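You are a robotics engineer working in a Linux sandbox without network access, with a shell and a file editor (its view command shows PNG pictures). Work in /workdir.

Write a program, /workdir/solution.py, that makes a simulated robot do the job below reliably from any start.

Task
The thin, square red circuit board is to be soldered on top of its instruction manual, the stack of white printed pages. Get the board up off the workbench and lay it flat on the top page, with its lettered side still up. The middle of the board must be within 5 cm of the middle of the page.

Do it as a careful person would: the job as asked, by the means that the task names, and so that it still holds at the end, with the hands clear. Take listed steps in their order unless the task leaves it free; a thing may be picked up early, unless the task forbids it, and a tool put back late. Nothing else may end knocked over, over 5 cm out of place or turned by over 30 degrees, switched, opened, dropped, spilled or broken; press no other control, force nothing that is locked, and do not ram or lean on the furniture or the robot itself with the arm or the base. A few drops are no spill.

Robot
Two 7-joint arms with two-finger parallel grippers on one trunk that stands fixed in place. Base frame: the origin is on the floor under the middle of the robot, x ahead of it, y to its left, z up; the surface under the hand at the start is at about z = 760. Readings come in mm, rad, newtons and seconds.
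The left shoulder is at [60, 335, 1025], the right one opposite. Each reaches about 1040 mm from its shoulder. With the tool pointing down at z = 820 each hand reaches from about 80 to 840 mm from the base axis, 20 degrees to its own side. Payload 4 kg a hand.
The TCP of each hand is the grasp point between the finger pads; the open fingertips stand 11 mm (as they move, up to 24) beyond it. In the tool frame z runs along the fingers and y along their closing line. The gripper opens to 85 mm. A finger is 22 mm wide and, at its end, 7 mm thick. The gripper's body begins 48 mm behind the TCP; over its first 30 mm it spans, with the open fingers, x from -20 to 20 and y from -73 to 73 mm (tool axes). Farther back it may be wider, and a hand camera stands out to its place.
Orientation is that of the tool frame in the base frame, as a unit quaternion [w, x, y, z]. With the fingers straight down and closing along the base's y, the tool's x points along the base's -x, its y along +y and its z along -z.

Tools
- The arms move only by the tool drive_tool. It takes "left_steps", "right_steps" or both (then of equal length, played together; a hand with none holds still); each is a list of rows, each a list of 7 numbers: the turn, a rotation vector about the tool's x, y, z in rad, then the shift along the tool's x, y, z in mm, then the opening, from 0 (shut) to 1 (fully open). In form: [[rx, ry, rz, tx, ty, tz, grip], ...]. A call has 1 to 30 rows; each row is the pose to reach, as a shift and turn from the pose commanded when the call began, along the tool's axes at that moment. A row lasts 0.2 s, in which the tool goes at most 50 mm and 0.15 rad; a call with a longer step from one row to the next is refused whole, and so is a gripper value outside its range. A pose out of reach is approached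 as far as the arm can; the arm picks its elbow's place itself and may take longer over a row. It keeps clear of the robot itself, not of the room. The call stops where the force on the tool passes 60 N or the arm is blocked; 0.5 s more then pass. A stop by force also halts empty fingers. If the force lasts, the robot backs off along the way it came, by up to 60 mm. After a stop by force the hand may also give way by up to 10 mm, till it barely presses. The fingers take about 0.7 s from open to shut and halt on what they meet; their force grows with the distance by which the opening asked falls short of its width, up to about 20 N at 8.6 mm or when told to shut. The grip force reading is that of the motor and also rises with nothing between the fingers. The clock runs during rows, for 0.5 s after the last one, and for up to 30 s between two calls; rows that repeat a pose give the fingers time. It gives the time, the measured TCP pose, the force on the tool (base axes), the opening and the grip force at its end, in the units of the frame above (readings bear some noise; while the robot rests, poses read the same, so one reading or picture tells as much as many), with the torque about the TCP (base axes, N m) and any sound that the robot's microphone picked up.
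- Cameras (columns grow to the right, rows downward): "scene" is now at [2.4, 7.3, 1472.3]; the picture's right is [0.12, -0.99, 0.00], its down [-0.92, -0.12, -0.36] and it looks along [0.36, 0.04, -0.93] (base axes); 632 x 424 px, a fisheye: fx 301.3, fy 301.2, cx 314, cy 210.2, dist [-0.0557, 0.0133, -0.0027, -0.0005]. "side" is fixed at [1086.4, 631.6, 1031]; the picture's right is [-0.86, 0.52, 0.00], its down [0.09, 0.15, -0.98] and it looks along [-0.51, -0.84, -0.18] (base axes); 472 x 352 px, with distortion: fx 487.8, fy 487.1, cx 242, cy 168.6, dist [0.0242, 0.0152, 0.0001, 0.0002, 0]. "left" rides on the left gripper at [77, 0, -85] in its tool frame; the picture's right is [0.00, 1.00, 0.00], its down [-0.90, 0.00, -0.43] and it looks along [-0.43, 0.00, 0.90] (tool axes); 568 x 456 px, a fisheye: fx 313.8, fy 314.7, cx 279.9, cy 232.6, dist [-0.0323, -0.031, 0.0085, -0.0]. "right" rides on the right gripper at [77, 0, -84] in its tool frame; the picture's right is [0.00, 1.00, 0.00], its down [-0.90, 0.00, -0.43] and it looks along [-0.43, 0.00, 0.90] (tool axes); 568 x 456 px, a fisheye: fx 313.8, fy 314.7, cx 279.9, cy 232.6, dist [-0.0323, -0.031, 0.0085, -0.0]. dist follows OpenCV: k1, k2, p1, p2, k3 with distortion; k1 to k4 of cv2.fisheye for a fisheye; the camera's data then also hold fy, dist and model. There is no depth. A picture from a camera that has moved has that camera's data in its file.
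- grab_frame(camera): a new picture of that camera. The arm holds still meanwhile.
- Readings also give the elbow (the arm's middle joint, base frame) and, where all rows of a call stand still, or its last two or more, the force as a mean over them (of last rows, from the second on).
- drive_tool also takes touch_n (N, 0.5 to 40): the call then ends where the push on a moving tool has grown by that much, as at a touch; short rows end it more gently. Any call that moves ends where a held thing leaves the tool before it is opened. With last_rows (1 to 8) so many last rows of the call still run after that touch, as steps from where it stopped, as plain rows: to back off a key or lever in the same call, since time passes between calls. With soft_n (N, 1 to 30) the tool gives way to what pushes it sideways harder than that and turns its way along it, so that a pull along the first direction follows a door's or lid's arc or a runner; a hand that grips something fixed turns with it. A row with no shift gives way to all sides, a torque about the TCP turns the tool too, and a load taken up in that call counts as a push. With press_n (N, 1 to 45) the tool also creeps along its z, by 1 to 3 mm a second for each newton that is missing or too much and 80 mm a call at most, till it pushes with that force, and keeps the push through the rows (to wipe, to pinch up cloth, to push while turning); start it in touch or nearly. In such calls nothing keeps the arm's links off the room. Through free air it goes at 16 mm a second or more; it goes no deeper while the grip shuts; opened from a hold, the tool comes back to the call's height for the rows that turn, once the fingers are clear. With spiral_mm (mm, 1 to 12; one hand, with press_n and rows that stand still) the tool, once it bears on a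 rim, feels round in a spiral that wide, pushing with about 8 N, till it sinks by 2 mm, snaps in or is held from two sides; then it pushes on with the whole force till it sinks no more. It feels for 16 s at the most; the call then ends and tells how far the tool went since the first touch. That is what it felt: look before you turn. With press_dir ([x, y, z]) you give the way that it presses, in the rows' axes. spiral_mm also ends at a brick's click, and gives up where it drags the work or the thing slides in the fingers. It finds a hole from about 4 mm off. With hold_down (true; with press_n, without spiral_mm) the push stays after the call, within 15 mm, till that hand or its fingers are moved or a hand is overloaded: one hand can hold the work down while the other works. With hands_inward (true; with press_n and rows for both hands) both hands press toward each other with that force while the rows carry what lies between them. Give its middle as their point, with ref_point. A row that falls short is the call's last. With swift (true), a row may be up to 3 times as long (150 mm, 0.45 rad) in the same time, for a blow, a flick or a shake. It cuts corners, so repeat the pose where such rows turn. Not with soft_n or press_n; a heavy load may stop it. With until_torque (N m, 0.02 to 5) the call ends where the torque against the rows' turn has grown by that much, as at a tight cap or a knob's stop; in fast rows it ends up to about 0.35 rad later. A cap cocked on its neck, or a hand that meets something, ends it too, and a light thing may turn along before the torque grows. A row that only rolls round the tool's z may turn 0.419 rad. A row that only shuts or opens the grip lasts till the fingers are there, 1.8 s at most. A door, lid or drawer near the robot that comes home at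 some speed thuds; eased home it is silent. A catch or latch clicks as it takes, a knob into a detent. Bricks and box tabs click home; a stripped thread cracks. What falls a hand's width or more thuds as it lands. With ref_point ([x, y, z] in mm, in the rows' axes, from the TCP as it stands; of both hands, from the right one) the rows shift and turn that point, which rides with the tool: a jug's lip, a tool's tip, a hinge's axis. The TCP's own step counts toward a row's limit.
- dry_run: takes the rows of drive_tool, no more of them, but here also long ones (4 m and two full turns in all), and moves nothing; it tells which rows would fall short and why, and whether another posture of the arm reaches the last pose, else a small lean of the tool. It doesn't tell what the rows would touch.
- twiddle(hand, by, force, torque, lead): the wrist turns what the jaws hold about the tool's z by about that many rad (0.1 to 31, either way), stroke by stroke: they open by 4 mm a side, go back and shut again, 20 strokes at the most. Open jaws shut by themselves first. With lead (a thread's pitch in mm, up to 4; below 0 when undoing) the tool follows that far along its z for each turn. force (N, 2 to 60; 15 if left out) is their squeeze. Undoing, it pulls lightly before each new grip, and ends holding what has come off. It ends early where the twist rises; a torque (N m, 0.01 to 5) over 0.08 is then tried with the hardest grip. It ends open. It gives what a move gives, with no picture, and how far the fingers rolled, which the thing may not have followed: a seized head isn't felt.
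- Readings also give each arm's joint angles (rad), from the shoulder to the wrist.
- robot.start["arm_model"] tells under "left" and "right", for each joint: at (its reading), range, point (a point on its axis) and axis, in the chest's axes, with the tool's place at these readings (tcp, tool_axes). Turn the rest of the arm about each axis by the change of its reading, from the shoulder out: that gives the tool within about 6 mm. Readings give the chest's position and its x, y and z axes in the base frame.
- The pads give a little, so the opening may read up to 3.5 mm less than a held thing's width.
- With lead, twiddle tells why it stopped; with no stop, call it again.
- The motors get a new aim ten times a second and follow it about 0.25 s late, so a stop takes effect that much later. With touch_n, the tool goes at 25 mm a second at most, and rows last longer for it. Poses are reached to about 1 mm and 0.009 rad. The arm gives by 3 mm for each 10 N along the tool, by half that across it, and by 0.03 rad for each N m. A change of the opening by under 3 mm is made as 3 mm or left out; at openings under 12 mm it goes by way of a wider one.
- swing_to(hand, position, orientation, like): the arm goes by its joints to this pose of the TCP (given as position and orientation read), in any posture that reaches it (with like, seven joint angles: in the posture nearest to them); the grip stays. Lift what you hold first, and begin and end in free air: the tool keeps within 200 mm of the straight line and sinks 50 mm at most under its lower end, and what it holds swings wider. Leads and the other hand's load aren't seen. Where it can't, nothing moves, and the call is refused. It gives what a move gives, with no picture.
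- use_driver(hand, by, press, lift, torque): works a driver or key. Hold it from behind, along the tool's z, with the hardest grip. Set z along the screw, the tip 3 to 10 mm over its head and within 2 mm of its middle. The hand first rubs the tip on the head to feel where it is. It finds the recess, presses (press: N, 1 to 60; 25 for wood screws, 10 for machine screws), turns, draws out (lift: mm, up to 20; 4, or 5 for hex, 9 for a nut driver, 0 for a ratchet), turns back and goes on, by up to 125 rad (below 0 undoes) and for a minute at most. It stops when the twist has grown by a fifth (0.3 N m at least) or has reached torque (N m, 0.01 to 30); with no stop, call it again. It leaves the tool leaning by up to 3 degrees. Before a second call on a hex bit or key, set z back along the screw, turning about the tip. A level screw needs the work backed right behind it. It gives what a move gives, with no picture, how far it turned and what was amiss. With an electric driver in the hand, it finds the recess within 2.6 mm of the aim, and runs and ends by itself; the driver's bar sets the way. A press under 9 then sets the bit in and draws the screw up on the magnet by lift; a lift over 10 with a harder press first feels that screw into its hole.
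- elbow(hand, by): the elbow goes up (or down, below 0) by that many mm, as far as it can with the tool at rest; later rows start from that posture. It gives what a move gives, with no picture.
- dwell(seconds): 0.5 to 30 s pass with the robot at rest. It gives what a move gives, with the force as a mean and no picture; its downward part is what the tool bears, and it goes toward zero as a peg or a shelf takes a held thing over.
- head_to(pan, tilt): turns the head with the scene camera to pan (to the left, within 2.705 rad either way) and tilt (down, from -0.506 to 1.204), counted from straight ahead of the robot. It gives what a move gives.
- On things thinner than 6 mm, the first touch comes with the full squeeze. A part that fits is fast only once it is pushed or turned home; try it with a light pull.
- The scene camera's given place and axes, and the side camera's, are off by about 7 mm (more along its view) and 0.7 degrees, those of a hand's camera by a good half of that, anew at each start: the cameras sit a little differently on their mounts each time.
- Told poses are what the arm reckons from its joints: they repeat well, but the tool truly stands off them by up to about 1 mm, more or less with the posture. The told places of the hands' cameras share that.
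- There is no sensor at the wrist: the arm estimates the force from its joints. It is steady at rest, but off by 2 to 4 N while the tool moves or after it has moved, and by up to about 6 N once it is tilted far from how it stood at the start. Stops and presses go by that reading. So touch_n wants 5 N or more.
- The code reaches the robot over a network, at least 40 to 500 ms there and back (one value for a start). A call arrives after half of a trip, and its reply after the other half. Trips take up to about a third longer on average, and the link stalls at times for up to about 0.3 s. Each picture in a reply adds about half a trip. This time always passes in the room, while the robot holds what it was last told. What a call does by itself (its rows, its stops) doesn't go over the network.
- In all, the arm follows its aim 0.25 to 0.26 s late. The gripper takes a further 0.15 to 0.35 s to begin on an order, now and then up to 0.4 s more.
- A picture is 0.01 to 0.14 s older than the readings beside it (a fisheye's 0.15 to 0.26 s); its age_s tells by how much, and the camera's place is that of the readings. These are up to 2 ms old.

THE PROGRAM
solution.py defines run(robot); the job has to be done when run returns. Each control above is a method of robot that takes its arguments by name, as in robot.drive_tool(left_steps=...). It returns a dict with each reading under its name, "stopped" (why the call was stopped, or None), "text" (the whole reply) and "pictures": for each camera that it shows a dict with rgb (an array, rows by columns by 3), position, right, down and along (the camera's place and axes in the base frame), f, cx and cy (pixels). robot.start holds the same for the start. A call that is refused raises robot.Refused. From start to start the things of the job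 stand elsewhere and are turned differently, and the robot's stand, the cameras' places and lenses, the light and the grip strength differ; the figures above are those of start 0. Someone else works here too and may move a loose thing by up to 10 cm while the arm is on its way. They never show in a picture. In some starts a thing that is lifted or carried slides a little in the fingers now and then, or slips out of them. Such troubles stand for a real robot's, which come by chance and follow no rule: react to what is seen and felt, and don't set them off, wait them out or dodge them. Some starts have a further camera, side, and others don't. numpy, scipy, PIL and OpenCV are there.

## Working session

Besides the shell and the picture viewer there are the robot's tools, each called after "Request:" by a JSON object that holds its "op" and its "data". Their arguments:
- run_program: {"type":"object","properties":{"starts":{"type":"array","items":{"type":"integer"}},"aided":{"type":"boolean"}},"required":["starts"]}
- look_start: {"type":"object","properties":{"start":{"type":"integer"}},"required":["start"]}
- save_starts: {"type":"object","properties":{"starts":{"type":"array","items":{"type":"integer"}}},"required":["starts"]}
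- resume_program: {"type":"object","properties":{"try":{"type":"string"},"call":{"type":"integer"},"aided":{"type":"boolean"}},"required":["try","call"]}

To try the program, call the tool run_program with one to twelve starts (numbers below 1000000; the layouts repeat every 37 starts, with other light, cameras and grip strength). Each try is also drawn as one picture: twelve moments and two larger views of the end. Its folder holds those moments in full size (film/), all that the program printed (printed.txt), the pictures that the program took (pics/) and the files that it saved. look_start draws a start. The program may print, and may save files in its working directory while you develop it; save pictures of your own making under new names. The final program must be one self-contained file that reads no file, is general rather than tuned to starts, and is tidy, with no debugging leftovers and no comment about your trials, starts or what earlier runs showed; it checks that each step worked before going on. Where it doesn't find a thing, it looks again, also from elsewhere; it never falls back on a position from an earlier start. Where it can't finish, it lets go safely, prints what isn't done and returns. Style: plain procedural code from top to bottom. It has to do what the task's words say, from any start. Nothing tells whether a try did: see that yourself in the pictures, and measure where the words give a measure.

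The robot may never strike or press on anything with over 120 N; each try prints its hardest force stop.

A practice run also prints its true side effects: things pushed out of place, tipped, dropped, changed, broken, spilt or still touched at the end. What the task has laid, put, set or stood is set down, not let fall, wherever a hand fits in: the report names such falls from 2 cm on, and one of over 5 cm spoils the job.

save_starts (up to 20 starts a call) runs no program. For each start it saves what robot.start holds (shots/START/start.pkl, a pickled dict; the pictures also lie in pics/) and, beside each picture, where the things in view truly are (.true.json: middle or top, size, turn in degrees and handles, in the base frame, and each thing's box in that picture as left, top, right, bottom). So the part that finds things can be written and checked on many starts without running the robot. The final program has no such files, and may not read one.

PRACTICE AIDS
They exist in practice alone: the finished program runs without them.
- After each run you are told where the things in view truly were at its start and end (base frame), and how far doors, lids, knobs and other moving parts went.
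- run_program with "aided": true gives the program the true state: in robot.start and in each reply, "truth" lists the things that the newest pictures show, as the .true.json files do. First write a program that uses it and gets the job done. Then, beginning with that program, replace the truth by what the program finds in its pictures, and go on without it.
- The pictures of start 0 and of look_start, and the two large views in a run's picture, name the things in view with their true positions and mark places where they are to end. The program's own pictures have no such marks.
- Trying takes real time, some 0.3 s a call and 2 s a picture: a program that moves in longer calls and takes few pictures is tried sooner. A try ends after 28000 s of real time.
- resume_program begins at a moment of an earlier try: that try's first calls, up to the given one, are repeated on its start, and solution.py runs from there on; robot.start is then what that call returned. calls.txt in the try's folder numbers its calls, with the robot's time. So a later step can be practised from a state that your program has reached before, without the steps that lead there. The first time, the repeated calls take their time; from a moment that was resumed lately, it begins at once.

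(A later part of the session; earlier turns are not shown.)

Request:
{"op": "run_program", "data": {"starts": [0,25,18,13], "aided": true}}

```text
start 0: the program ran to its end; ended at 112 s after 70 calls; force stops 0; side effects: none; picture: runs/017_start0/film.png
truly, at the start (base frame, mm): heater board middle [495.0, -97.0, 761.0], turned -145.0 degrees; stack of printed pages middle [795.0, 40.0, 762.0], turned -178.0 degrees; three-pin header middle [689.0, 225.0, 766.0], turned 31.0 degrees; two-pin header middle [714.0, 225.0, 766.0], turned -90.0 degrees; black parts tray middle [700.0, 250.0, 768.0], turned -90.0 degrees; two-pin header middle [686.0, 273.0, 766.0], turned -43.0 degrees; three-pin header middle [711.0, 247.0, 766.0], turned -6.0 degrees; brass wool tip cleaner middle [685.0, -295.0, 781.0], turned -90.0 degrees; two-pin header middle [711.0, 276.0, 766.0], turned -80.0 degrees; piece of solder wire middle [705.0, -95.0, 760.0], turned -2.0 degrees; iron rest middle [740.0, -215.0, 793.0], turned -90.0 degrees; solder wick reel middle [683.0, -406.0, 764.0], turned -80.0 degrees; instruction page middle [792.0, 39.0, 765.0], its own corners [[927.0, 152.0, 765.0], [648.0, 141.0, 765.0], [657.0, -75.0, 765.0], [936.0, -64.0, 765.0]], 100% lying open; instruction page middle [799.0, 37.0, 765.0], its own corners [[935.0, 150.0, 765.0], [655.0, 140.0, 765.0], [663.0, -75.0, 765.0], [942.0, -66.0, 765.0]], 100% lying open; solder reel middle [771.0, -141.0, 774.0], turned -168.0 degrees; black test lead middle [680.0, 408.0, 766.0]
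truly, at the end (base frame, mm): heater board middle [791.0, 35.0, 766.0], turned -123.0 degrees; stack of printed pages middle [795.0, 40.0, 762.0], turned -178.0 degrees; piece of solder wire middle [705.0, -95.0, 760.0], turned -2.0 degrees; iron rest middle [740.0, -215.0, 793.0], turned -90.0 degrees; solder reel middle [771.0, -141.0, 774.0], turned -168.0 degrees; brass wool tip cleaner middle [685.0, -295.0, 781.0], turned -90.0 degrees; instruction page middle [792.0, 35.0, 765.0], its own corners [[925.0, 152.0, 765.0], [646.0, 134.0, 765.0], [659.0, -81.0, 765.0], [938.0, -64.0, 765.0]], 100% lying open; instruction page middle [798.0, 34.0, 765.0], its own corners [[932.0, 150.0, 765.0], [653.0, 134.0, 765.0], [665.0, -81.0, 765.0], [944.0, -66.0, 765.0]], 100% lying open; three-pin header middle [689.0, 225.0, 766.0], turned 31.0 degrees; two-pin header middle [714.0, 225.0, 766.0], turned -90.0 degrees; three-pin header middle [711.0, 247.0, 766.0], turned -6.0 degrees; black parts tray middle [700.0, 250.0, 768.0], turned -90.0 degrees; solder wick reel middle [683.0, -406.0, 764.0], turned -80.0 degrees; two-pin header middle [686.0, 273.0, 766.0], turned -43.0 degrees; two-pin header middle [711.0, 276.0, 766.0], turned -80.0 degrees; near clip jaw middle [916.0, 169.0, 855.0], turned to -0.0 degrees (shut 0.0, open 22.0)
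truly, parts that move: hot plate switch slides from 0 (shut) to 12 (open) mm: 0 at the start, 0 to 0 on the way, 0 at the end; tweezer leg turns from 0 (shut) to 4 (open) degrees: -0 at the start, -0 to -0 on the way, -0 at the end; near clip jaw turns from 0 (shut) to 22 (open) degrees: -0 at the start, -0 to -0 on the way, -0 at the end; near crocodile clip turns from -70 (shut) to 70 (open) degrees: -0 at the start, -0 to -0 on the way, -0 at the end; near arm link turns from -60 (shut) to 60 (open) degrees: -0 at the start, -0 to -0 on the way, -0 at the end
The board lies on the middle of the top page.

start 25: the program ran to its end; ended at 91 s after 49 calls; force stops 0; side effects: none; picture: runs/017_start25/film.png
truly, at the start (base frame, mm): heater board middle [483.0, 145.0, 761.0], turned -55.0 degrees; stack of printed pages middle [745.0, -10.0, 762.0], turned -178.0 degrees; black test lead middle [630.0, 358.0, 766.0]; red test lead middle [649.0, 366.0, 768.0]; tweezers middle [452.0, 442.0, 765.0], turned -90.0 degrees; tweezer leg middle [448.0, 432.0, 765.0], turned to -0.0 degrees (shut 0.0, open 4.0); black parts tray middle [650.0, 200.0, 768.0], turned -90.0 degrees; piece of solder wire middle [655.0, -145.0, 760.0], turned -2.0 degrees; three-pin header middle [661.0, 197.0, 766.0], turned -6.0 degrees; three-pin header middle [639.0, 175.0, 766.0], turned 31.0 degrees; black test probe middle [765.0, 300.0, 766.0], turned 180.0 degrees; red test probe middle [765.0, 335.0, 766.0], turned 180.0 degrees; iron rest middle [690.0, -265.0, 793.0], turned -90.0 degrees; multimeter dial middle [772.0, 430.0, 798.0], turned to 0.0 degrees (shut 0.0, open 135.0); solder reel middle [721.0, -191.0, 774.0], turned -168.0 degrees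; brass wool tip cleaner middle [635.0, -345.0, 781.0], turned -90.0 degrees
truly, at the end (base frame, mm): heater board middle [763.0, -48.0, 766.0], turned -43.0 degrees; stack of printed pages middle [745.0, -10.0, 762.0], turned -178.0 degrees; tweezers middle [452.0, 442.0, 765.0], turned -90.0 degrees; tweezer leg middle [448.0, 432.0, 765.0], turned to -0.0 degrees (shut 0.0, open 4.0); brass wool tip cleaner middle [635.0, -345.0, 781.0], turned -90.0 degrees; black test lead middle [630.0, 358.0, 766.0]; red test lead middle [649.0, 366.0, 768.0]; solder wick reel middle [633.0, -456.0, 764.0], turned -80.0 degrees; iron rest middle [690.0, -265.0, 793.0], turned -90.0 degrees; black parts tray middle [650.0, 200.0, 768.0], turned -90.0 degrees; three-pin header middle [639.0, 175.0, 766.0], turned 31.0 degrees; three-pin header middle [661.0, 197.0, 766.0], turned -6.0 degrees; two-pin header middle [664.0, 175.0, 766.0], turned -90.0 degrees; flux jar lid middle [650.0, -570.0, 792.0], turned -90.0 degrees; piece of solder wire middle [655.0, -145.0, 760.0], turned -2.0 degrees; red test probe middle [765.0, 335.0, 766.0], turned 180.0 degrees
truly, parts that move: tweezer leg turns from 0 (shut) to 4 (open) degrees: -0 at the start, -0 to -0 on the way, -0 at the end; multimeter dial turns from 0 (shut) to 135 (open) degrees: 0 at the start, 0 to 0 on the way, 0 at the end; hot plate switch slides from 0 (shut) to 12 (open) mm: 0 at the start, 0 to 0 on the way, 0 at the end; near clip jaw turns from 0 (shut) to 22 (open) degrees: -0 at the start, -0 to -0 on the way, -0 at the end; near crocodile clip turns from -70 (shut) to 70 (open) degrees: -0 at the start, -0 to -0 on the way, -0 at the end; near arm link turns from -60 (shut) to 60 (open) degrees: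 -0 at the start, -0 to -0 on the way, -0 at the end; cross bar turns from -90 (shut) to 90 (open) degrees: 0 at the start, 0 to 0 on the way, 0 at the end
Setback: the board has slipped out of the fingers
The board lies on the middle of the top page.

start 18: the program ran to its end; ended at 103 s after 70 calls; force stops 0; side effects: heater board was let fall 3 cm into its place; picture: runs/017_start18/film.png
truly, at the start (base frame, mm): heater board middle [379.0, -70.0, 761.0], turned 67.0 degrees; stack of printed pages middle [689.0, 13.0, 762.0], turned 175.0 degrees; three-pin header middle [639.0, 175.0, 766.0], turned 31.0 degrees; two-pin header middle [636.0, 223.0, 766.0], turned -43.0 degrees; brass wool tip cleaner middle [635.0, -345.0, 781.0], turned -90.0 degrees; black parts tray middle [650.0, 200.0, 768.0], turned -90.0 degrees; three-pin header middle [661.0, 197.0, 766.0], turned -6.0 degrees; two-pin header middle [664.0, 175.0, 766.0], turned -90.0 degrees; two-pin header middle [661.0, 226.0, 766.0], turned -80.0 degrees; iron rest middle [690.0, -265.0, 793.0], turned -90.0 degrees; piece of solder wire middle [655.0, -145.0, 760.0], turned -2.0 degrees; black test lead middle [630.0, 358.0, 766.0]; solder wick reel middle [633.0, -456.0, 764.0], turned -80.0 degrees; red test lead middle [649.0, 366.0, 768.0]; instruction page middle [686.0, 11.0, 765.0], its own corners [[834.0, 108.0, 765.0], [555.0, 129.0, 765.0], [539.0, -86.0, 765.0], [817.0, -107.0, 765.0]], 100% lying open; instruction page middle [693.0, 9.0, 765.0], its own corners [[841.0, 105.0, 765.0], [562.0, 128.0, 765.0], [545.0, -87.0, 765.0], [823.0, -110.0, 765.0]], 100% lying open
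truly, at the end (base frame, mm): heater board middle [671.0, -6.0, 766.0], turned 58.0 degrees; stack of printed pages middle [689.0, 13.0, 762.0], turned 175.0 degrees; piece of solder wire middle [655.0, -145.0, 760.0], turned -2.0 degrees; iron rest middle [690.0, -265.0, 793.0], turned -90.0 degrees; instruction page middle [673.0, 4.0, 765.0], its own corners [[824.0, 95.0, 765.0], [546.0, 127.0, 765.0], [522.0, -88.0, 765.0], [800.0, -119.0, 765.0]], 100% lying open; instruction page middle [679.0, 2.0, 765.0], its own corners [[831.0, 92.0, 765.0], [553.0, 125.0, 765.0], [528.0, -89.0, 765.0], [805.0, -122.0, 765.0]], 100% lying open; brass wool tip cleaner middle [635.0, -345.0, 781.0], turned -90.0 degrees; solder reel middle [721.0, -191.0, 774.0], turned -168.0 degrees; three-pin header middle [639.0, 175.0, 766.0], turned 31.0 degrees; two-pin header middle [664.0, 175.0, 766.0], turned -90.0 degrees; black parts tray middle [650.0, 200.0, 768.0], turned -90.0 degrees; three-pin header middle [661.0, 197.0, 766.0], turned -6.0 degrees; two-pin header middle [636.0, 223.0, 766.0], turned -43.0 degrees; two-pin header middle [661.0, 226.0, 766.0], turned -80.0 degrees; solder wick reel middle [633.0, -456.0, 764.0], turned -80.0 degrees; near crocodile clip middle [862.0, 123.0, 844.0], turned to -0.0 degrees (shut -70.0, open 70.0)
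truly, parts that move: tweezer leg turns from 0 (shut) to 4 (open) degrees: -0 at the start, -0 to -0 on the way, -0 at the end; hot plate switch slides from 0 (shut) to 12 (open) mm: 0 at the start, 0 to 0 on the way, 0 at the end; near arm link turns from -60 (shut) to 60 (open) degrees: -0 at the start, -0 to -0 on the way, -0 at the end; near crocodile clip turns from -70 (shut) to 70 (open) degrees: -0 at the start, -0 to -0 on the way, -0 at the end
The board lies on the middle of the top page.

start 13: the program ran to its end; ended at 104 s after 62 calls; force stops 0; side effects: none; picture: runs/017_start13/film.png
truly, at the start (base frame, mm): heater board middle [503.0, 139.0, 761.0], turned -28.0 degrees; stack of printed pages middle [740.0, 9.0, 762.0], turned 172.0 degrees; tweezer leg middle [548.0, 432.0, 765.0], turned to -0.0 degrees (shut 0.0, open 4.0); tweezers middle [552.0, 442.0, 765.0], turned -90.0 degrees; piece of solder wire middle [755.0, -145.0, 760.0], turned -2.0 degrees; brass wool tip cleaner middle [735.0, -345.0, 781.0], turned -90.0 degrees; iron rest middle [790.0, -265.0, 793.0], turned -90.0 degrees; instruction page middle [737.0, 7.0, 765.0], its own corners [[891.0, 95.0, 765.0], [614.0, 134.0, 765.0], [584.0, -80.0, 765.0], [861.0, -119.0, 765.0]], 100% lying open; instruction page middle [744.0, 5.0, 765.0], its own corners [[897.0, 91.0, 765.0], [621.0, 132.0, 765.0], [590.0, -82.0, 765.0], [866.0, -122.0, 765.0]], 100% lying open; black test lead middle [730.0, 358.0, 766.0]; red test lead middle [749.0, 366.0, 768.0]; solder reel middle [821.0, -191.0, 774.0], turned -168.0 degrees; solder wick reel middle [733.0, -456.0, 764.0], turned -80.0 degrees; black parts tray middle [750.0, 200.0, 768.0], turned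 -90.0 degrees; three-pin header middle [761.0, 197.0, 766.0], turned -6.0 degrees
truly, at the end (base frame, mm): heater board middle [738.0, 11.0, 766.0], turned -55.0 degrees; stack of printed pages middle [740.0, 9.0, 762.0], turned 172.0 degrees; black parts tray middle [750.0, 200.0, 768.0], turned -90.0 degrees; three-pin header middle [761.0, 197.0, 766.0], turned -6.0 degrees; black test lead middle [730.0, 358.0, 766.0]; red test lead middle [749.0, 366.0, 768.0]; tweezers middle [552.0, 442.0, 765.0], turned -90.0 degrees; tweezer leg middle [548.0, 432.0, 765.0], turned to -0.0 degrees (shut 0.0, open 4.0); instruction page middle [737.0, 7.0, 765.0], its own corners [[891.0, 95.0, 765.0], [614.0, 134.0, 765.0], [584.0, -80.0, 765.0], [861.0, -119.0, 765.0]], 100% lying open; instruction page middle [744.0, 5.0, 765.0], its own corners [[898.0, 91.0, 765.0], [621.0, 132.0, 765.0], [590.0, -82.0, 765.0], [866.0, -123.0, 765.0]], 100% lying open; black test probe middle [865.0, 300.0, 766.0], turned 180.0 degrees; red test probe middle [865.0, 335.0, 766.0], turned 180.0 degrees; piece of solder wire middle [755.0, -145.0, 760.0], turned -2.0 degrees; multimeter dial middle [872.0, 430.0, 798.0], turned to 0.0 degrees (shut 0.0, open 135.0); near crocodile clip middle [962.0, 123.0, 844.0], turned to -0.0 degrees (shut -70.0, open 70.0); multimeter middle [880.0, 430.0, 782.0], turned -90.0 degrees
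truly, parts that move: tweezer leg turns from 0 (shut) to 4 (open) degrees: -0 at the start, -0 to -0 on the way, -0 at the end; hot plate switch slides from 0 (shut) to 12 (open) mm: 0 at the start, 0 to 0 on the way, 0 at the end; multimeter dial turns from 0 (shut) to 135 (open) degrees: 0 at the start, 0 to 0 on the way, 0 at the end; near crocodile clip turns from -70 (shut) to 70 (open) degrees: -0 at the start, -0 to -0 on the way, -0 at the end; near arm link turns from -60 (shut) to 60 (open) degrees: -0 at the start, -0 to -0 on the way, -0 at the end; cross bar turns from -90 (shut) to 90 (open) degrees: 0 at the start, 0 to 0 on the way, 0 at the end
The board lies on the middle of the top page.
```

```bash
cd /workdir && for f in runs/017*/log.txt; do echo $f; grep '##' $f | sed 's/\.0\b//g' | cut -c1-190; done
```

```text
runs/017_start0/log.txt
## depth 41
## d [794, 43, 789] -125 tilt 25 [767, 811] [[792, 39], [799, 37]] tip [760.4  54.6 792.1] pitch 25 rel 9.6 inhand [-34.2   0.5  34.3]
## d [794, 42, 778] -125 tilt 14 [765, 792] [[793, 39], [800, 38]] tip [753.1  43.9 773.9] pitch 33 rel 21.7 inhand [-34.7   2.1  40.1]
## d [795, 45, 775] -127 tilt 11 [765, 785] [[793, 40], [800, 39]] tip [745.6  34.4 772.8] pitch 42 rel 37 inhand [-34.5  13.2  50.1]
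## d [791, 35, 766] -123 tilt 0 [765, 767] [[792, 35], [798, 34]] tip [727.1   5.  773.7] pitch 45 rel 61.1 inhand [-35.3  24.9  72.6]
## d [791, 35, 766] -123 tilt 0 [765, 767] [[792, 35], [798, 34]] tip [727.2   5.1 788.1] pitch 45 rel 61.1 inhand [-35.1  14.7  82.8]
## d [791, 35, 766] -123 tilt 0 [765, 767] [[792, 35], [798, 34]] tip [726.7   5.5 894.3] pitch 45 rel 60.7 inhand [-36.4 -60.6 157.8]
## d [791, 35, 766] -123 tilt 0 [765, 767] [[792, 35], [798, 34]] tip [ 640.9 -118.6  893.8] pitch 45 rel 211.7 inhand [-36.3  46.7 264. ]
runs/017_start13/log.txt
## depth 18
## d [740, 8, 790] -55 tilt 25 [768, 812] [[737, 7], [744, 5]] tip [710.1  25.5 804.2] pitch 25 rel 31.4 inhand [-14.6   0.2  58.7]
## d [739, 10, 773] -55 tilt 8 [765, 780] [[738, 7], [744, 4]] tip [703.2  35.7 773.8] pitch 33 rel 41.6 inhand [-14.3  -8.9  59.4]
## d [738, 11, 766] -55 tilt 0 [765, 767] [[737, 7], [744, 5]] tip [695.1  46.2 773.5] pitch 42 rel 53.4 inhand [-15.  -17.2  68.7]
## d [738, 11, 766] -55 tilt 0 [765, 767] [[737, 7], [744, 5]] tip [676.2  74.6 773. ] pitch 45 rel 87.5 inhand [-14.3 -44.   90.8]
## d [738, 11, 766] -55 tilt 0 [765, 767] [[737, 7], [744, 5]] tip [675.9  74.5 788.3] pitch 45 rel 87.6 inhand [-14.7 -33.3 101.7]
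## d [738, 11, 766] -55 tilt 0 [765, 767] [[737, 7], [744, 5]] tip [675.6  74.8 893.8] pitch 45 rel 88 inhand [-15.   40.5 176.7]
## d [738, 11, 766] -55 tilt 0 [765, 767] [[737, 7], [744, 5]] tip [589.9 196.3 893.3] pitch 45 rel 236.7 inhand [-14.7 -63.7 281.6]
runs/017_start18/log.txt
## depth 45
## d [692, 13, 791] 54 tilt 25 [769, 813] [[686, 11], [693, 9]] tip [661.2  28.2 791.9] pitch 25 rel 5.3 inhand [-34.    0.5  29.5]
## d [689, 8, 781] 56 tilt 18 [765, 798] [[684, 9], [691, 7]] tip [654.   17.8 774. ] pitch 33 rel 12 inhand [-34.3  -0.6  30.3]
## d [685, 3, 783] 57 tilt 20 [765, 801] [[681, 8], [687, 6]] tip [646.9   8.  773. ] pitch 42 rel 17.6 inhand [-34.1   6.3  30.4]
## d [666, -20, 783] 60 tilt 19 [765, 801] [[673, 4], [679, 2]] tip [627.  -20.8 772.5] pitch 45 rel 23 inhand [-31.6  10.7  32.7]
## d [667, -14, 787] 57 tilt 24 [765, 808] [[673, 4], [679, 2]] tip [626.4 -20.7 787.6] pitch 45 rel 28.7 inhand [-29.5   7.1  44.5]
## d [671, -6, 766] 58 tilt 0 [765, 767] [[673, 4], [679, 2]] tip [626.7 -21.  894. ] pitch 45 rel 37.7 inhand [-27.5 -76.4 141.4]
## d [671, -6, 766] 58 tilt 0 [765, 767] [[673, 4], [679, 2]] tip [ 541.4 -144.1  893.8] pitch 45 rel 187.4 inhand [-27.2  29.6 246.8]
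runs/017_start25/log.txt
## depth 43
## depth 43
```

```bash
cd /workdir && wc -l main.py && cat main.py
```

```text
660 main.py
"""Lay the thin red circuit board on the middle of its manual.

The board is wider than the jaws and too thin for a pinch by its edges. So one hand slides it part way over the
bench's front edge, takes it there by its faces and lays it down far edge first, while the other hand watches.
"""
import cv2
import numpy as np
from scipy.ndimage import map_coordinates
from scipy.optimize import minimize
from scipy.spatial.transform import Rotation

X, Y, UP = np.eye(3)
SIDE = {"left": 1, "right": -1}
OTHER = {"left": "right", "right": "left"}

# Lengths are in mm. Headings are those of the left hand; the right hand mirrors them.
BOARD, BOARD_THICKNESS = 100.0, 1.6
PAGE, STACK_HEIGHT = (280.0, 216.0), 5.0
BENCH_HEIGHT = 760.0
SHOULDER = np.array([60.0, 335.0, 1025.0])
FULL_GAP, SLIDE_GAP, GRIP_GAP, RELEASE_GAP, PAPER_GAP = 85.3, 50.0, 36.0, 26.0, 20.0
GRIP_SPOT = 405.0       # so far to its own side an arm has room to hold its hand level at the edge
INSET = 12.0            # the board's middle stays so far inside the edge
LANE = 35.0             # and so far inside while it is slid along the edge
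GRIP_DEPTH = 36.0       # of the board between the pads
EDGE_CLEARANCE = 7.0    # between the lower finger and the bench
CARRY_HEIGHT = 20.0     # of the board's far edge over the bench
HOVER_HEIGHT = 160.0
GRIP_HEADING, CARRY_HEADING = np.radians(-55), np.radians(-70)
SLIDE_HEADING = np.radians(35)
CARRY_PITCH = np.radians(25)
HEAD_TILT = 0.95
UPRIGHT_POSTURE = [-0.5, 0.45, -0.7, 1.5, 0.3, 1.25, 2.1]
LEVEL_POSTURE = [-1.6, 1.12, -0.2, 2.07, -0.7, 1.42, -1.65]
SLIDE_FORCE, PAPER_FORCE = 10.0, 3.5
AIM = 38.0              # the board counts as on the page's middle within this distance
ATTEMPTS = 10
LOST_TOUCH = "left the tool"

now = {}                # the newest readings


class Setback(Exception):
    """A step did not work."""


# Geometry

def heading(angle):
    return np.array([np.cos(angle), np.sin(angle), 0.0])


def bearing(vector):
    return np.arctan2(vector[1], vector[0])


def turned(angle):
    return Rotation.from_rotvec(angle * UP).as_matrix()


def square_turn(angle):
    """The smallest turn that does the same to a square."""
    return (angle + np.pi / 4) % (np.pi / 2) - np.pi / 4


def apart(a, b):
    return np.linalg.norm((a - b)[:2])


def overlap(board, page, margin):
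    """Whether the board's outline, grown by a margin, meets the page's; each is given by its middle and turn."""
    outlines = [(middle[:2].tolist(), size, float(np.degrees(turn)))
                for (middle, turn), size in ((board, (BOARD + 2 * margin,) * 2), (page, PAGE))]
    return cv2.rotatedRectangleIntersection(*outlines)[0] != cv2.INTERSECT_NONE


def upright(yaw, lean=0.0):
    """Tool axes with the fingers down, leaning toward the heading yaw, and the camera behind them."""
    z = np.sin(lean) * heading(yaw) - np.cos(lean) * UP
    y = heading(yaw + np.pi / 2)
    return np.column_stack([np.cross(y, z), y, z])


def sideways(hand, yaw, pitch=0.0):
    """Tool axes with one finger over the other, pitched down toward the heading yaw, and the camera inboard."""
    z = np.cos(pitch) * heading(yaw) - np.sin(pitch) * UP
    y = -SIDE[hand] * (np.sin(pitch) * heading(yaw) + np.cos(pitch) * UP)
    return np.column_stack([np.cross(y, z), y, z])


def fingertip(gap):
    """How far the fingertips stand beyond the TCP; their links swing forward as they shut."""
    return np.sqrt(57.5 ** 2 - (gap / 2 - 5.65) ** 2) - 33


# Seeing

def project(picture, points):
    """Pixel column and row of base-frame points in a fisheye picture, and whether they are in view."""
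    rays = points - picture["position"]
    x, y, z = rays @ picture["right"], rays @ picture["down"], rays @ picture["along"]
    radius = np.hypot(x, y) + 1e-9
    angle = np.arctan2(radius, z)
    bent = angle * (1 + sum(k * angle ** (2 * i + 2) for i, k in enumerate(picture["dist"])))
    col = picture["cx"] + picture["f"] * bent * x / radius
    row = picture["cy"] + picture["fy"] * bent * y / radius
    rows, cols = picture["rgb"].shape[:2]
    return col, row, (angle < 1.0) & (col > 0) & (col < cols - 1) & (row > 0) & (row < rows - 1)


def plane_view(picture, middle, half, step, axes=(X, Y)):
    """The picture redrawn on a square patch of a plane (rows along its first axis); black where out of view."""
    ticks = np.arange(-half, half + step / 2, step)
    points = middle + ticks[:, None, None] * axes[0] + ticks[None, :, None] * axes[1]
    col, row, seen = project(picture, points)
    rgb = cv2.GaussianBlur(picture["rgb"].astype(np.float32), (0, 0), 0.6)
    return cv2.remap(rgb, col.astype(np.float32), row.astype(np.float32), cv2.INTER_LINEAR) * seen[..., None]


def redness(view):
    return (view[..., 0] - view[..., 1:].max(axis=2)) / (view[..., 0] + 8)


def find_board(picture, middle, half, axes=(X, Y)):
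    """Middle of the red square on a plane and its turn from the plane's first axis, or None."""
    step = 3.0
    red = np.clip((redness(plane_view(picture, middle, half, step, axes)) - 0.4) / 0.3, 0, 1)
    a, b = np.mgrid[-28:29, -28:29] * step
    fill, place, turn = 0.0, None, None
    for angle in np.radians(np.arange(0, 90, 7.5)):
        ring = np.maximum(abs(a * np.cos(angle) + b * np.sin(angle)), abs(b * np.cos(angle) - a * np.sin(angle)))
        inside, outside = ring < BOARD / 2, (ring >= BOARD / 2) & (ring < BOARD / 2 + 10)
        kernel = ((inside - 0.5 * outside) / inside.sum()).astype(np.float32)
        fit = cv2.filter2D(red, -1, kernel, borderType=cv2.BORDER_CONSTANT)
        if fit.max() > fill:
            fill, place, turn = fit.max(), np.array(np.unravel_index(fit.argmax(), fit.shape)) * step - half, angle
    DBG['fill'] = fill  #DBG
    if fill < 0.35:
        return None

    middle = middle + place @ np.array(axes)
    view = plane_view(picture, middle, 100, 1.0, axes)
    red = np.clip(view[..., 0] - view[..., 1], 0, None) * np.clip(redness(view) / 0.3, 0, 1)
    red = np.clip(red / np.median(red[redness(view) > 0.5]) / 0.8, 0, 1)
    along = np.linspace(-0.45, 0.45, 24)[:, None, None]

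    def misfit(square, image, reach):
        row, col, degrees, size = square
        normals = np.array([heading(np.radians(degrees + 90 * k))[:2] for k in range(4)])
        border = np.array([row, col]) + size * (normals / 2 + along * np.roll(normals, 1, axis=0))
        inner, outer = (map_coordinates(image, (border + way * reach * normals).T, order=1) for way in (-1, 1))
        return (outer - inner).mean() + ((size - BOARD) / 40) ** 2

    square = np.array([100, 100, np.degrees(turn), BOARD])
    for blur in (4.0, 2.0):
        options = {"initial_simplex": np.vstack([square, square + blur * np.eye(4)]), "xatol": 0.05}
        square = minimize(misfit, square, (cv2.GaussianBlur(red, (0, 0), blur), blur), "Nelder-Mead", options=options).x
    DBG['size'] = square[3]  #DBG
    return middle + (square[:2] - 100) @ np.array(axes), np.radians(square[2])


def find_edge(picture, near, half):
    """The bench's front edge near a point on the bench: a point of it and its normal onto the bench, or None."""
    step = half / 200
    view = plane_view(picture, near, half, step)
    light = cv2.GaussianBlur(view[..., 1], (0, 0), 1.0)
    plain = ((view.max(axis=2) > 28) & (redness(view) < 0.25)).astype(np.uint8)
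    plain = cv2.erode(plain, np.ones((7, 7))) > 0
    behind = light[200:260][plain[200:260]]
    if len(behind) < 1000:
        return None
    bench = np.percentile(behind, 60)
    inner, outer = np.roll(light, -2, axis=0), np.roll(light, 2, axis=0)
    drop = np.clip(np.log((inner + 5) / (outer + 5)), 0, 0.6) * plain
    drop *= (np.roll(light, -4, axis=0) > 0.65 * bench) & (np.roll(light, 4, axis=0) < 0.88 * bench)
    drop[:4] = 0
    angles = np.radians(np.arange(-15, 15.1, 0.25))
    rows, cols = np.mgrid[:215, :401]
    lines = np.array([map_coordinates(drop, [rows - np.tan(angle) * (cols - 200), cols], order=1).mean(axis=1)
                      for angle in angles])
    strength = lines.max(axis=0)
    DBG['edge'] = strength.max()  #DBG
    if strength.max() < 0.08:
        return None
    lines[:, :max(np.flatnonzero(strength > 0.55 * strength.max())[-1] - 8, 0)] = 0
    best, row = np.unravel_index(lines.argmax(), lines.shape)
    peak = np.arange(max(row - 3, 0), min(row + 4, lines.shape[1]))
    return near + (np.average(peak, weights=lines[best, peak] ** 2) - 200) * step * X, heading(angles[best])


def without_arms(picture):
    """The picture with the arms blacked out, since they are as white as paper."""
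    rgb = picture["rgb"].copy()
    for hand in SIDE:
        position, axes = pose(hand)
        palm, wrist = position - 120 * axes[:, 2], position - 310 * axes[:, 2]
        for ball in np.vstack([np.linspace(palm, wrist, 8), np.linspace(wrist, now[hand + "_elbow"], 12)]):
            col, row, seen = project(picture, ball)
            if seen:
                radius = picture["f"] * 60 / np.linalg.norm(ball - picture["position"])
                cv2.circle(rgb, (int(col), int(row)), int(radius), (0, 0, 0), -1)
    return {**picture, "rgb": rgb}


def find_page(picture, middle, half):
    """Middle and turn of the page, a rectangle of its size, lighter and bluer than the bench round it; or None."""
    step = 4.0
    view = plane_view(without_arms(picture), middle, half, step)
    logs, light = np.log(view + 5), view.min(axis=2)
    if (light > 20).sum() < 2000:
        return None
    paper = logs.mean(axis=2) + 2 * (logs[..., 2] - logs[..., 1])
    pale = ((light > 0.55 * np.median(light[light > 20])) & (abs(logs[..., 0] - logs[..., 1]) < 0.3)).astype(np.float32)
    count = len(view)
    length, width = (round(size / step / 2) for size in PAGE)
    border_seen, page = 0.0, None
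    for degrees in np.arange(0, 180, 1.5):
        turn = cv2.getRotationMatrix2D(((count - 1) / 2,) * 2, degrees, 1)
        tone, known = (cv2.warpAffine(image, turn, (count, count)) for image in (paper, pale))
        fit = 0
        for axis, depth, window in ((0, length, (2 * width + 1, 1)), (1, width, (1, 2 * length + 1))):
            rise = np.clip((np.roll(tone, -2, axis) - np.roll(tone, 2, axis)) / 0.12, -1, 1)
            rise *= (np.roll(known, -2, axis) > 0.9) & (np.roll(known, 2, axis) > 0.9)
            rise = cv2.boxFilter(rise, -1, window, normalize=False, borderType=cv2.BORDER_CONSTANT)
            fit = fit + np.roll(rise, depth, axis) - np.roll(rise, -depth, axis)
        fit = cv2.GaussianBlur(fit, (0, 0), 1.0) / (4 * (length + width))
        if fit.max() > border_seen:
            row, col = np.unravel_index(fit.argmax(), fit.shape)
            col, row = cv2.invertAffineTransform(turn) @ [col, row, 1]
            border_seen = fit.max()
            page = middle + (row * step - half) * X + (col * step - half) * Y, -np.radians(degrees)
    DBG['page'] = border_seen  #DBG
    return page if border_seen > 0.56 else None


def look(robot, camera):
    return robot.grab_frame(camera=camera)["pictures"][camera]


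# Moving

def pose(hand):
    w, x, y, z = now[hand + "_orientation"]
    return np.array(now[hand + "_position"], float), Rotation.from_quat([x, y, z, w]).as_matrix()


def drive(robot, hand, waypoints, gap, step=35.0, **options):
    """Goes straight from pose to pose, at most step mm a row. Returns why it was stopped, or None."""
    path = [pose(hand)]
    for position, axes in waypoints:
        start, start_axes = path[-1]
        turn = Rotation.from_matrix(start_axes.T @ axes).as_rotvec()
        count = int(max(np.linalg.norm(position - start) / step, np.linalg.norm(turn) / min(step / 100, 0.12))) + 1
        path += [(start + (position - start) * part, start_axes @ Rotation.from_rotvec(turn * part).as_matrix())
                 for part in np.arange(1, count + 1) / count]
    for first in range(1, len(path), 30):
        start, start_axes = pose(hand)
        if np.linalg.norm(start - path[first - 1][0]) > 12:
            raise Setback(f"the {hand} hand fell behind on its way")
        rows = [[*Rotation.from_matrix(start_axes.T @ axes).as_rotvec().tolist(),
                 *(start_axes.T @ (position - start)).tolist(), gap / FULL_GAP]
                for position, axes in path[first:first + 30]]
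        now.update(robot.drive_tool(**{hand + "_steps": rows}, **options))
        if now["stopped"]:
            return now["stopped"]
    return None


def check_pose(hand, position, axes):
    reached, reached_axes = pose(hand)
    if np.linalg.norm(reached - position) > 10 or Rotation.from_matrix(reached_axes.T @ axes).magnitude() > 0.08:
        raise Setback(f"the {hand} hand did not get to {np.round(position)}")


def move(robot, hand, waypoints, gap, step=35.0, **options):
    """Like drive, where the hand has to arrive."""
    stopped = drive(robot, hand, waypoints, gap, step, **options)
    if stopped:
        raise Setback(stopped)
    check_pose(hand, *waypoints[-1])


def swing(robot, hand, position, axes, posture):
    x, y, z, w = Rotation.from_matrix(axes).as_quat().tolist()
    now.update(robot.swing_to(hand=hand, position=position.tolist(), orientation=[w, x, y, z], like=posture))
    check_pose(hand, position, axes)


def set_gap(robot, hand, gap):
    now.update(robot.drive_tool(**{hand + "_steps": [[0, 0, 0, 0, 0, 0, gap / FULL_GAP]]}))


def touch_down(robot, hand, place, axes, gap, step):
    """Lowers the fingertips until they rest on a place. Returns what the upward force read in free air."""
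    position = place - fingertip(gap) * axes[:, 2] + 11 * abs(axes[2, 0]) * UP
    move(robot, hand, [(position + 60 * UP, axes), (position + 12 * UP, axes)], gap)
    idle = now[hand + "_force"][2]
    if not drive(robot, hand, [(position - 15 * UP, axes)], gap, step, touch_n=5):
        raise Setback("the fingertips felt nothing")
    return idle


def rub(robot, hand, goal, goal_axes, gap, force, step):
    """Moves the fingertips level to a pose while they press down; each call first builds up the push."""
    for _ in range(8):
        position, axes = pose(hand)
        length = apart(goal, position)
        part = min(1.0, 25 * step / (length + 1e-6))
        spin = Rotation.from_rotvec(part * Rotation.from_matrix(goal_axes @ axes.T).as_rotvec()).as_matrix()
        waypoints = [(position, axes)] * 4 + [(position + part * (goal - position) * [1, 1, 0], spin @ axes)]
        stopped = drive(robot, hand, waypoints, gap, min(step, 2 + length / 15),
                        press_n=max(force, 1.0), press_dir=(axes.T @ -UP).tolist())
        if stopped and LOST_TOUCH not in stopped:
            raise Setback(stopped)
        if part == 1 and not stopped:
            return
    raise Setback("the fingertips keep losing touch with the board")


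def rise(robot, hand, gap):
    """Straight up from the bench, gently at first. The robot may stop once, where the fingers leave a thing."""
    position, axes = pose(hand)
    height = BENCH_HEIGHT + HOVER_HEIGHT
    if position[2] < height - 15:
< truncated lines 327-353 >
...f the job

def watch(robot, hand, place):
    """Brings a hand's camera to where it looks down on a place, high enough for the other hand to work there."""
    yaw = -SIDE[hand] * np.radians(20)
    position = np.array([*(place - 160 * heading(yaw) + SIDE[hand] * 20 * Y)[:2], BENCH_HEIGHT + 280])
    stopped = drive(robot, hand, [(position, upright(yaw, np.radians(17)))], FULL_GAP)
    if stopped:
        raise Setback(stopped)


def search(robot, find, name, height):
    """Looks over the bench with the head, then with the hands from above, then with the head turned."""
    middle = np.array([650, 0, BENCH_HEIGHT + height])
    # The head's aim is its pan; that of a hand is how far beyond the middle it looks.
    views = [("scene", 0.0), ("left", 120), ("right", 120), ("left", -120), ("scene", 0.5), ("scene", -0.5)]
    for camera, aim in views:
        if camera == "scene":
            turn_head(robot, aim)
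        else:
            watch(robot, camera, middle + aim * X)
        found = find(look(robot, camera), middle, 600)
        CHECK(robot, 'page' if name == 'manual' else 'board', camera, found)  #DBG
        park(robot)
        if found is not None:
            return found
    raise Setback(f"the {name} is not to be seen")


def see_board_on_page(robot, watcher, page):
    """Board and page, both from one picture of the watching hand or else of the head."""
    for camera in (watcher, "scene"):
        picture = look(robot, camera)
        board, sheet = find_board(picture, page + BOARD_THICKNESS * UP, 300), find_page(picture, page, 340)
        CHECK(robot, 'board', camera, board)  #DBG
        CHECK(robot, 'page', camera, sheet)  #DBG
        if board is not None and sheet is not None:
            return board, sheet
    raise Setback("the board and the manual are not to be seen together")


def see_edge(robot, picture, middle):
    """A point of the bench's edge in front of the board, and the edge's normal onto the bench."""
    near = np.array([*middle[:2], BENCH_HEIGHT])
    edge = find_edge(picture, near, 160) or find_edge(picture, near, 320) or find_edge(look(robot, "scene"), near, 600)
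    CHECK(robot, 'edge', '', edge)  #DBG
    if edge is None:
        raise Setback("the bench's edge is not to be seen")
    return edge


def slide(robot, hand, middle, route, turn):
    """Sets two fingertips on the board and slides it along the route of its middle, turning it on the way.

    Returns where the board should be afterwards, at the height at which the fingers felt it.
    """
    touch_down(robot, hand, middle + turned(-turn) @ (12 * X), upright(SIDE[hand] * SLIDE_HEADING - turn), SLIDE_GAP, 2)
    board = find_board(look(robot, hand), middle, 201)
    CHECK(robot, 'board', hand, board)  #DBG
    if board is None or apart(board[0], middle) > 10:
        return middle if board is None else board[0]

    position, axes = pose(hand)
    lengths = np.cumsum([apart(a, b) for a, b in zip([middle, *route], route)]) + 1e-6
    for place, length in zip(route, lengths):
        spin = turned(turn * length / lengths[-1])
        rub(robot, hand, place + spin @ (position - middle), spin @ axes, SLIDE_GAP, SLIDE_FORCE, 12)
    return np.array([*route[-1][:2], position[2] - fingertip(SLIDE_GAP)])


def bring_to_edge(robot, hand, middle):
    """Slides the board until it juts over the edge, a side facing the way the hand will come.

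    Returns its middle, that way, how far inside the edge the middle lies, and the edge's normal.
    """
    side = SIDE[hand]
    axes = upright(side * SLIDE_HEADING)
    for _ in range(10):
        stopped = drive(robot, hand, [(middle + 12 * X + HOVER_HEIGHT * UP, axes)], SLIDE_GAP)
        picture = look(robot, hand)
        board = find_board(picture, middle, 201)
        CHECK(robot, 'board', hand, board)  #DBG
        if stopped or board is None:
            raise Setback(stopped or "the board is not under the hand")
        aimed_at, (middle, turn) = middle, board
        if apart(middle, aimed_at) > 40:
            continue
        point, normal = see_edge(robot, picture, middle)
        inset = (middle - point) @ normal
        wanted = bearing(normal) + side * GRIP_HEADING
        turn = square_turn(wanted - turn)
        along = np.cross(UP, normal) * (side * GRIP_SPOT - middle[1])
        if np.linalg.norm(along) > 40 or abs(turn) > np.radians(7):
            lane = middle + (LANE - inset) * normal
            route = [lane + along]
            if np.linalg.norm(along) < 40:
                # A turn needs some travel as well, or the fingertips would skid on the board.
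                route.insert(0, lane - 40 * side * Y)
            elif inset > 70:
                route.insert(0, lane)
            middle = slide(robot, hand, middle, route, turn)
        elif not INSET - 3 < inset < INSET + 5:
            middle = slide(robot, hand, middle, [middle + (INSET - inset) * normal], turn)
        else:
            # A second look, a quarter turn on, cancels the error of the camera's mount.
            spin = turned(side * np.pi / 2)
            move(robot, hand, [(pose(hand)[0], spin @ axes)], SLIDE_GAP)
            second = find_board(look(robot, hand), middle, 201)
            CHECK(robot, 'board', hand, second)  #DBG
            if second is not None and apart(second[0], middle) < 25:
                error = np.linalg.solve(spin[:2, :2] - np.eye(2), (second[0] - middle)[:2])
                CHECK(robot, 'board', 'cal', (middle - [*error, 0], wanted - turn))  #DBG
                return middle - [*error, 0], wanted - turn, inset, normal
        rise(robot, hand, SLIDE_GAP)
    raise Setback("the board did not come to lie over the edge")


def check_unmoved(robot, seen):
    """Makes sure that the head still sees the board where it saw it before."""
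    board = find_board(look(robot, "scene"), seen, 201)
    CHECK(robot, 'board', 'scene', board)  #DBG
    if board is None or apart(board[0], seen) > 8:
        raise Setback("the board is no longer where it was")


def grip(robot, hand, middle, yaw, inset, normal):
    """Takes the jutting part of the board by its faces. Returns the board's middle in the tool's axes."""
    axes = sideways(hand, yaw)
    across, forward = axes[:, 0], axes[:, 2]
    # The fingers keep off the bench by gripping nearer to the corner that juts out.
    tip = middle - (BOARD / 2 - GRIP_DEPTH) * forward
    aside = (inset + (tip - middle) @ normal + EDGE_CLEARANCE) / -(across @ normal) + 11
    position = tip + np.clip(aside, 0, 34) * across - fingertip(0) * forward
    ready = position - (GRIP_DEPTH + 16) * forward

    seen = find_board(look(robot, "scene"), middle, 201)
    CHECK(robot, 'board', 'scene', seen)  #DBG
    if seen is None or apart(seen[0], middle) > 50:
        raise Setback("the head does not see the board at the edge")
    set_gap(robot, hand, GRIP_GAP)
    swing(robot, hand, ready + 140 * UP, axes, LEVEL_POSTURE)
    check_unmoved(robot, seen[0])
    move(robot, hand, [(ready + 30 * UP, axes)], GRIP_GAP)
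    move(robot, hand, [(ready, axes)], GRIP_GAP, step=8)
    check_unmoved(robot, seen[0])
    try:
        if drive(robot, hand, [(position, axes)], GRIP_GAP, step=5, touch_n=7):
            position = position - min((position - pose(hand)[0]) @ normal + 3, 12) * normal
            drive(robot, hand, [(position, axes)], GRIP_GAP, step=5, touch_n=7)
        check_pose(hand, position, axes)
        check_unmoved(robot, seen[0])
        set_gap(robot, hand, 0)
        if not holds_board(hand):
            raise Setback("the fingers did not get hold of the board")
    except Setback:
        set_gap(robot, hand, GRIP_GAP)
        drive(robot, hand, [(ready, axes)], GRIP_GAP, step=8)
        raise
    return axes.T @ (middle - pose(hand)[0]) * [1, 0, 1]


def held_pose(hand, held, place, lowest, yaw, pitch=CARRY_PITCH):
    """The tool pose that puts the held board's middle over a place and its lowest corner at a height."""
    middle, turn = held
    axes = sideways(hand, yaw, pitch)
    drop = np.sin(pitch) * BOARD / 2 * (abs(np.cos(turn)) + abs(np.sin(turn))) + BOARD_THICKNESS / 2
    return np.array([*place[:2], lowest + drop]) - axes @ middle, axes


def carry(robot, hand, waypoints, step):
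    stopped = drive(robot, hand, waypoints, 0, step)
    if not holds_board(hand):
        raise Setback("the board has slipped out of the fingers")
    if stopped:
        raise Setback(stopped)
    check_pose(hand, *waypoints[-1])


def see_held(picture, hand, held):
    """How the board sits in the fingers now: its middle in the tool's axes and its turn about their closing line."""
    position, axes = pose(hand)
    board = find_board(picture, position + axes @ held[0], 90, (axes[:, 2], axes[:, 0]))
    CHECK(None, 'held', OTHER[hand], board)  #DBG
    return held if board is None else (axes.T @ (board[0] - position), square_turn(board[1]))


def lay_down(robot, hand, held, place):
    """Sets the board's far edge on a surface, lowers its near edge on the lower finger and draws that out."""
    yaw = bearing(pose(hand)[1][:, 2])
    drive(robot, hand, [held_pose(hand, held, place, place[2] + 4, yaw)], 0, step=3, touch_n=7)
    CHECK(robot, 'down', 'scene', None)  #DBG
    position, axes = pose(hand)
    tip = np.array([*(position + fingertip(0) * axes[:, 2])[:2], place[2]])
    for gap in (13, 19, RELEASE_GAP):
        set_gap(robot, hand, gap)
    extra = 0.0
    for back, height, degrees in ((13, 9.5, 33), (25, 8.5, 42), (60, 8.5, 45)):
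        axes = sideways(hand, yaw, np.radians(degrees))
        lower_tip = fingertip(RELEASE_GAP) * axes[:, 2] + SIDE[hand] * RELEASE_GAP / 2 * axes[:, 1]
        position = tip - back * heading(yaw) + height * UP - lower_tip
        while drive(robot, hand, [(position + extra * UP, axes)], RELEASE_GAP, step=3, touch_n=7) and extra < 12:
            extra += 3
    rise(robot, hand, RELEASE_GAP)
    drive(robot, hand, [(pose(hand)[0] - 150 * heading(yaw), axes)], RELEASE_GAP)


def take_to_page(robot, hand, held, bench, page):
    """Lifts the gripped board, carries it low over the bench and lays it on the page. Returns the page's middle."""
    side, low = SIDE[hand], bench + CARRY_HEIGHT
    position, axes = pose(hand)
    start, yaw = position + axes @ held[0], bearing(axes[:, 2])
    try:
        # The gripper's body only clears the bench with the hand pitched down.
        carry(robot, hand, [held_pose(hand, held, start + 20 * part * X, low - 6 * (1 - part), yaw, part * CARRY_PITCH)
                            for part in np.linspace(0, 1, 6)], step=7)
        CHECK(robot, 'lifted', 'scene', None)  #DBG
        # The way leads along the free front of the bench, and from there onto the page.
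        before_page = np.array([max(page[0] - 225, start[0] + 140), page[1] + side * 100])
        carry(robot, hand, [held_pose(hand, held, place, low, side * CARRY_HEADING)
                            for place in (start + 60 * X - 30 * side * Y, before_page)], step=20)
        for _ in range(5):
            picture = look(robot, OTHER[hand])
            held = see_held(picture, hand, held)
            seen = find_page(picture, page, 340)
            CHECK(robot, 'page', OTHER[hand], seen)  #DBG
            page = page if seen is None else seen[0]
            target = held_pose(hand, held, page, low, side * GRIP_HEADING)
            if apart(target[0], pose(hand)[0]) < 12:
                break
            carry(robot, hand, [target], step=20)
    except (Setback, robot.Refused):
        if holds_board(hand):
            position, axes = pose(hand)
            here = position + axes @ held[0]
            surface = bench + (STACK_HEIGHT if apart(here, page) < 250 else 0)
            lay_down(robot, hand, held, np.array([max(here[0], start[0] + 40), here[1], surface]))
        raise
    lay_down(robot, hand, held, np.array([*page[:2], bench + STACK_HEIGHT]))
    return page


def reach_onto_paper(robot, hand, place):
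    """Leans a hand out from its shoulder and sets its fingertips down lightly. Returns the force to press with."""
    outward = place - SHOULDER * [1, SIDE[hand], 1]
    lean = np.arcsin(np.clip((np.linalg.norm(outward[:2]) - 660) / 330, 0.3, 0.55))
    axes = upright(bearing(outward), lean)
    move(robot, hand, [(place - 100 * axes[:, 2] + 80 * UP, axes)], PAPER_GAP)
    return touch_down(robot, hand, place, axes, PAPER_GAP, 1) + PAPER_FORCE


def slide_on_paper(robot, hand, page):
    """Slides a board that has come down on the page to its middle, or away from it if it only leans on the rim.

    The other hand pins the loose sheets meanwhile.
    """
    holder, aside = OTHER[hand], SIDE[hand] * Y
    watch(robot, holder, page)
    board, sheet = see_board_on_page(robot, holder, page)
    middle, page = board[0], sheet[0]
    if apart(middle, page) < AIM:
        return
    inward = heading(bearing(page - middle))
    if overlap(board, sheet, -25):
        pin, spot, goal = page - 90 * aside, middle + 15 * inward + 22 * aside, page + 10 * aside
    else:
        pin, spot, goal = page, middle - 32 * inward, middle - 90 * inward
    force = reach_onto_paper(robot, holder, pin)
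    position, axes = pose(holder)
    drive(robot, holder, [(position, axes)] * 4, PAPER_GAP,
          press_n=max(force, 1.0), press_dir=(axes.T @ -UP).tolist(), hold_down=True)
    force = reach_onto_paper(robot, hand, spot)
    position, axes = pose(hand)
    rub(robot, hand, position + goal - middle, axes, PAPER_GAP, force, 5)
    CHECK(robot, 'peek', 'scene', None)  #DBG


def attempt(robot):
    """One go at the job, from wherever the board lies. Returns whether it was seen on the page's middle."""
    park(robot)
    board = search(robot, find_board, "board", BOARD_THICKNESS)
    page = search(robot, find_page, "manual", STACK_HEIGHT)
    if apart(board[0], page[0]) < AIM:
        return True
    if overlap(board, page, 8):
        slide_on_paper(robot, "left" if board[0][1] > page[0][1] else "right", page[0])
        return False
    hand = "left" if board[0][1] > 0 else "right"
    middle, yaw, inset, normal = bring_to_edge(robot, hand, board[0])
    watch(robot, OTHER[hand], page[0])
    held = grip(robot, hand, middle, yaw, inset, normal), 0.0
    page = take_to_page(robot, hand, held, middle[2] - BOARD_THICKNESS, page[0])
    board, page = see_board_on_page(robot, OTHER[hand], page)
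    return apart(board[0], page[0]) < AIM


def run(robot):
    now.update(robot.start)
    for _ in range(ATTEMPTS):
        try:
            if attempt(robot):
                print("The board lies on the middle of the top page.")
                return
        except (Setback, robot.Refused) as trouble:
            print("Setback:", trouble)
            CHECK(robot, 'setback', 'scene', None)  #DBG
    try:
        park(robot)
    except (Setback, robot.Refused) as trouble:
        print("The hands could not be parked:", trouble)
    print("Not done: the board does not lie on the middle of the top page.")
```

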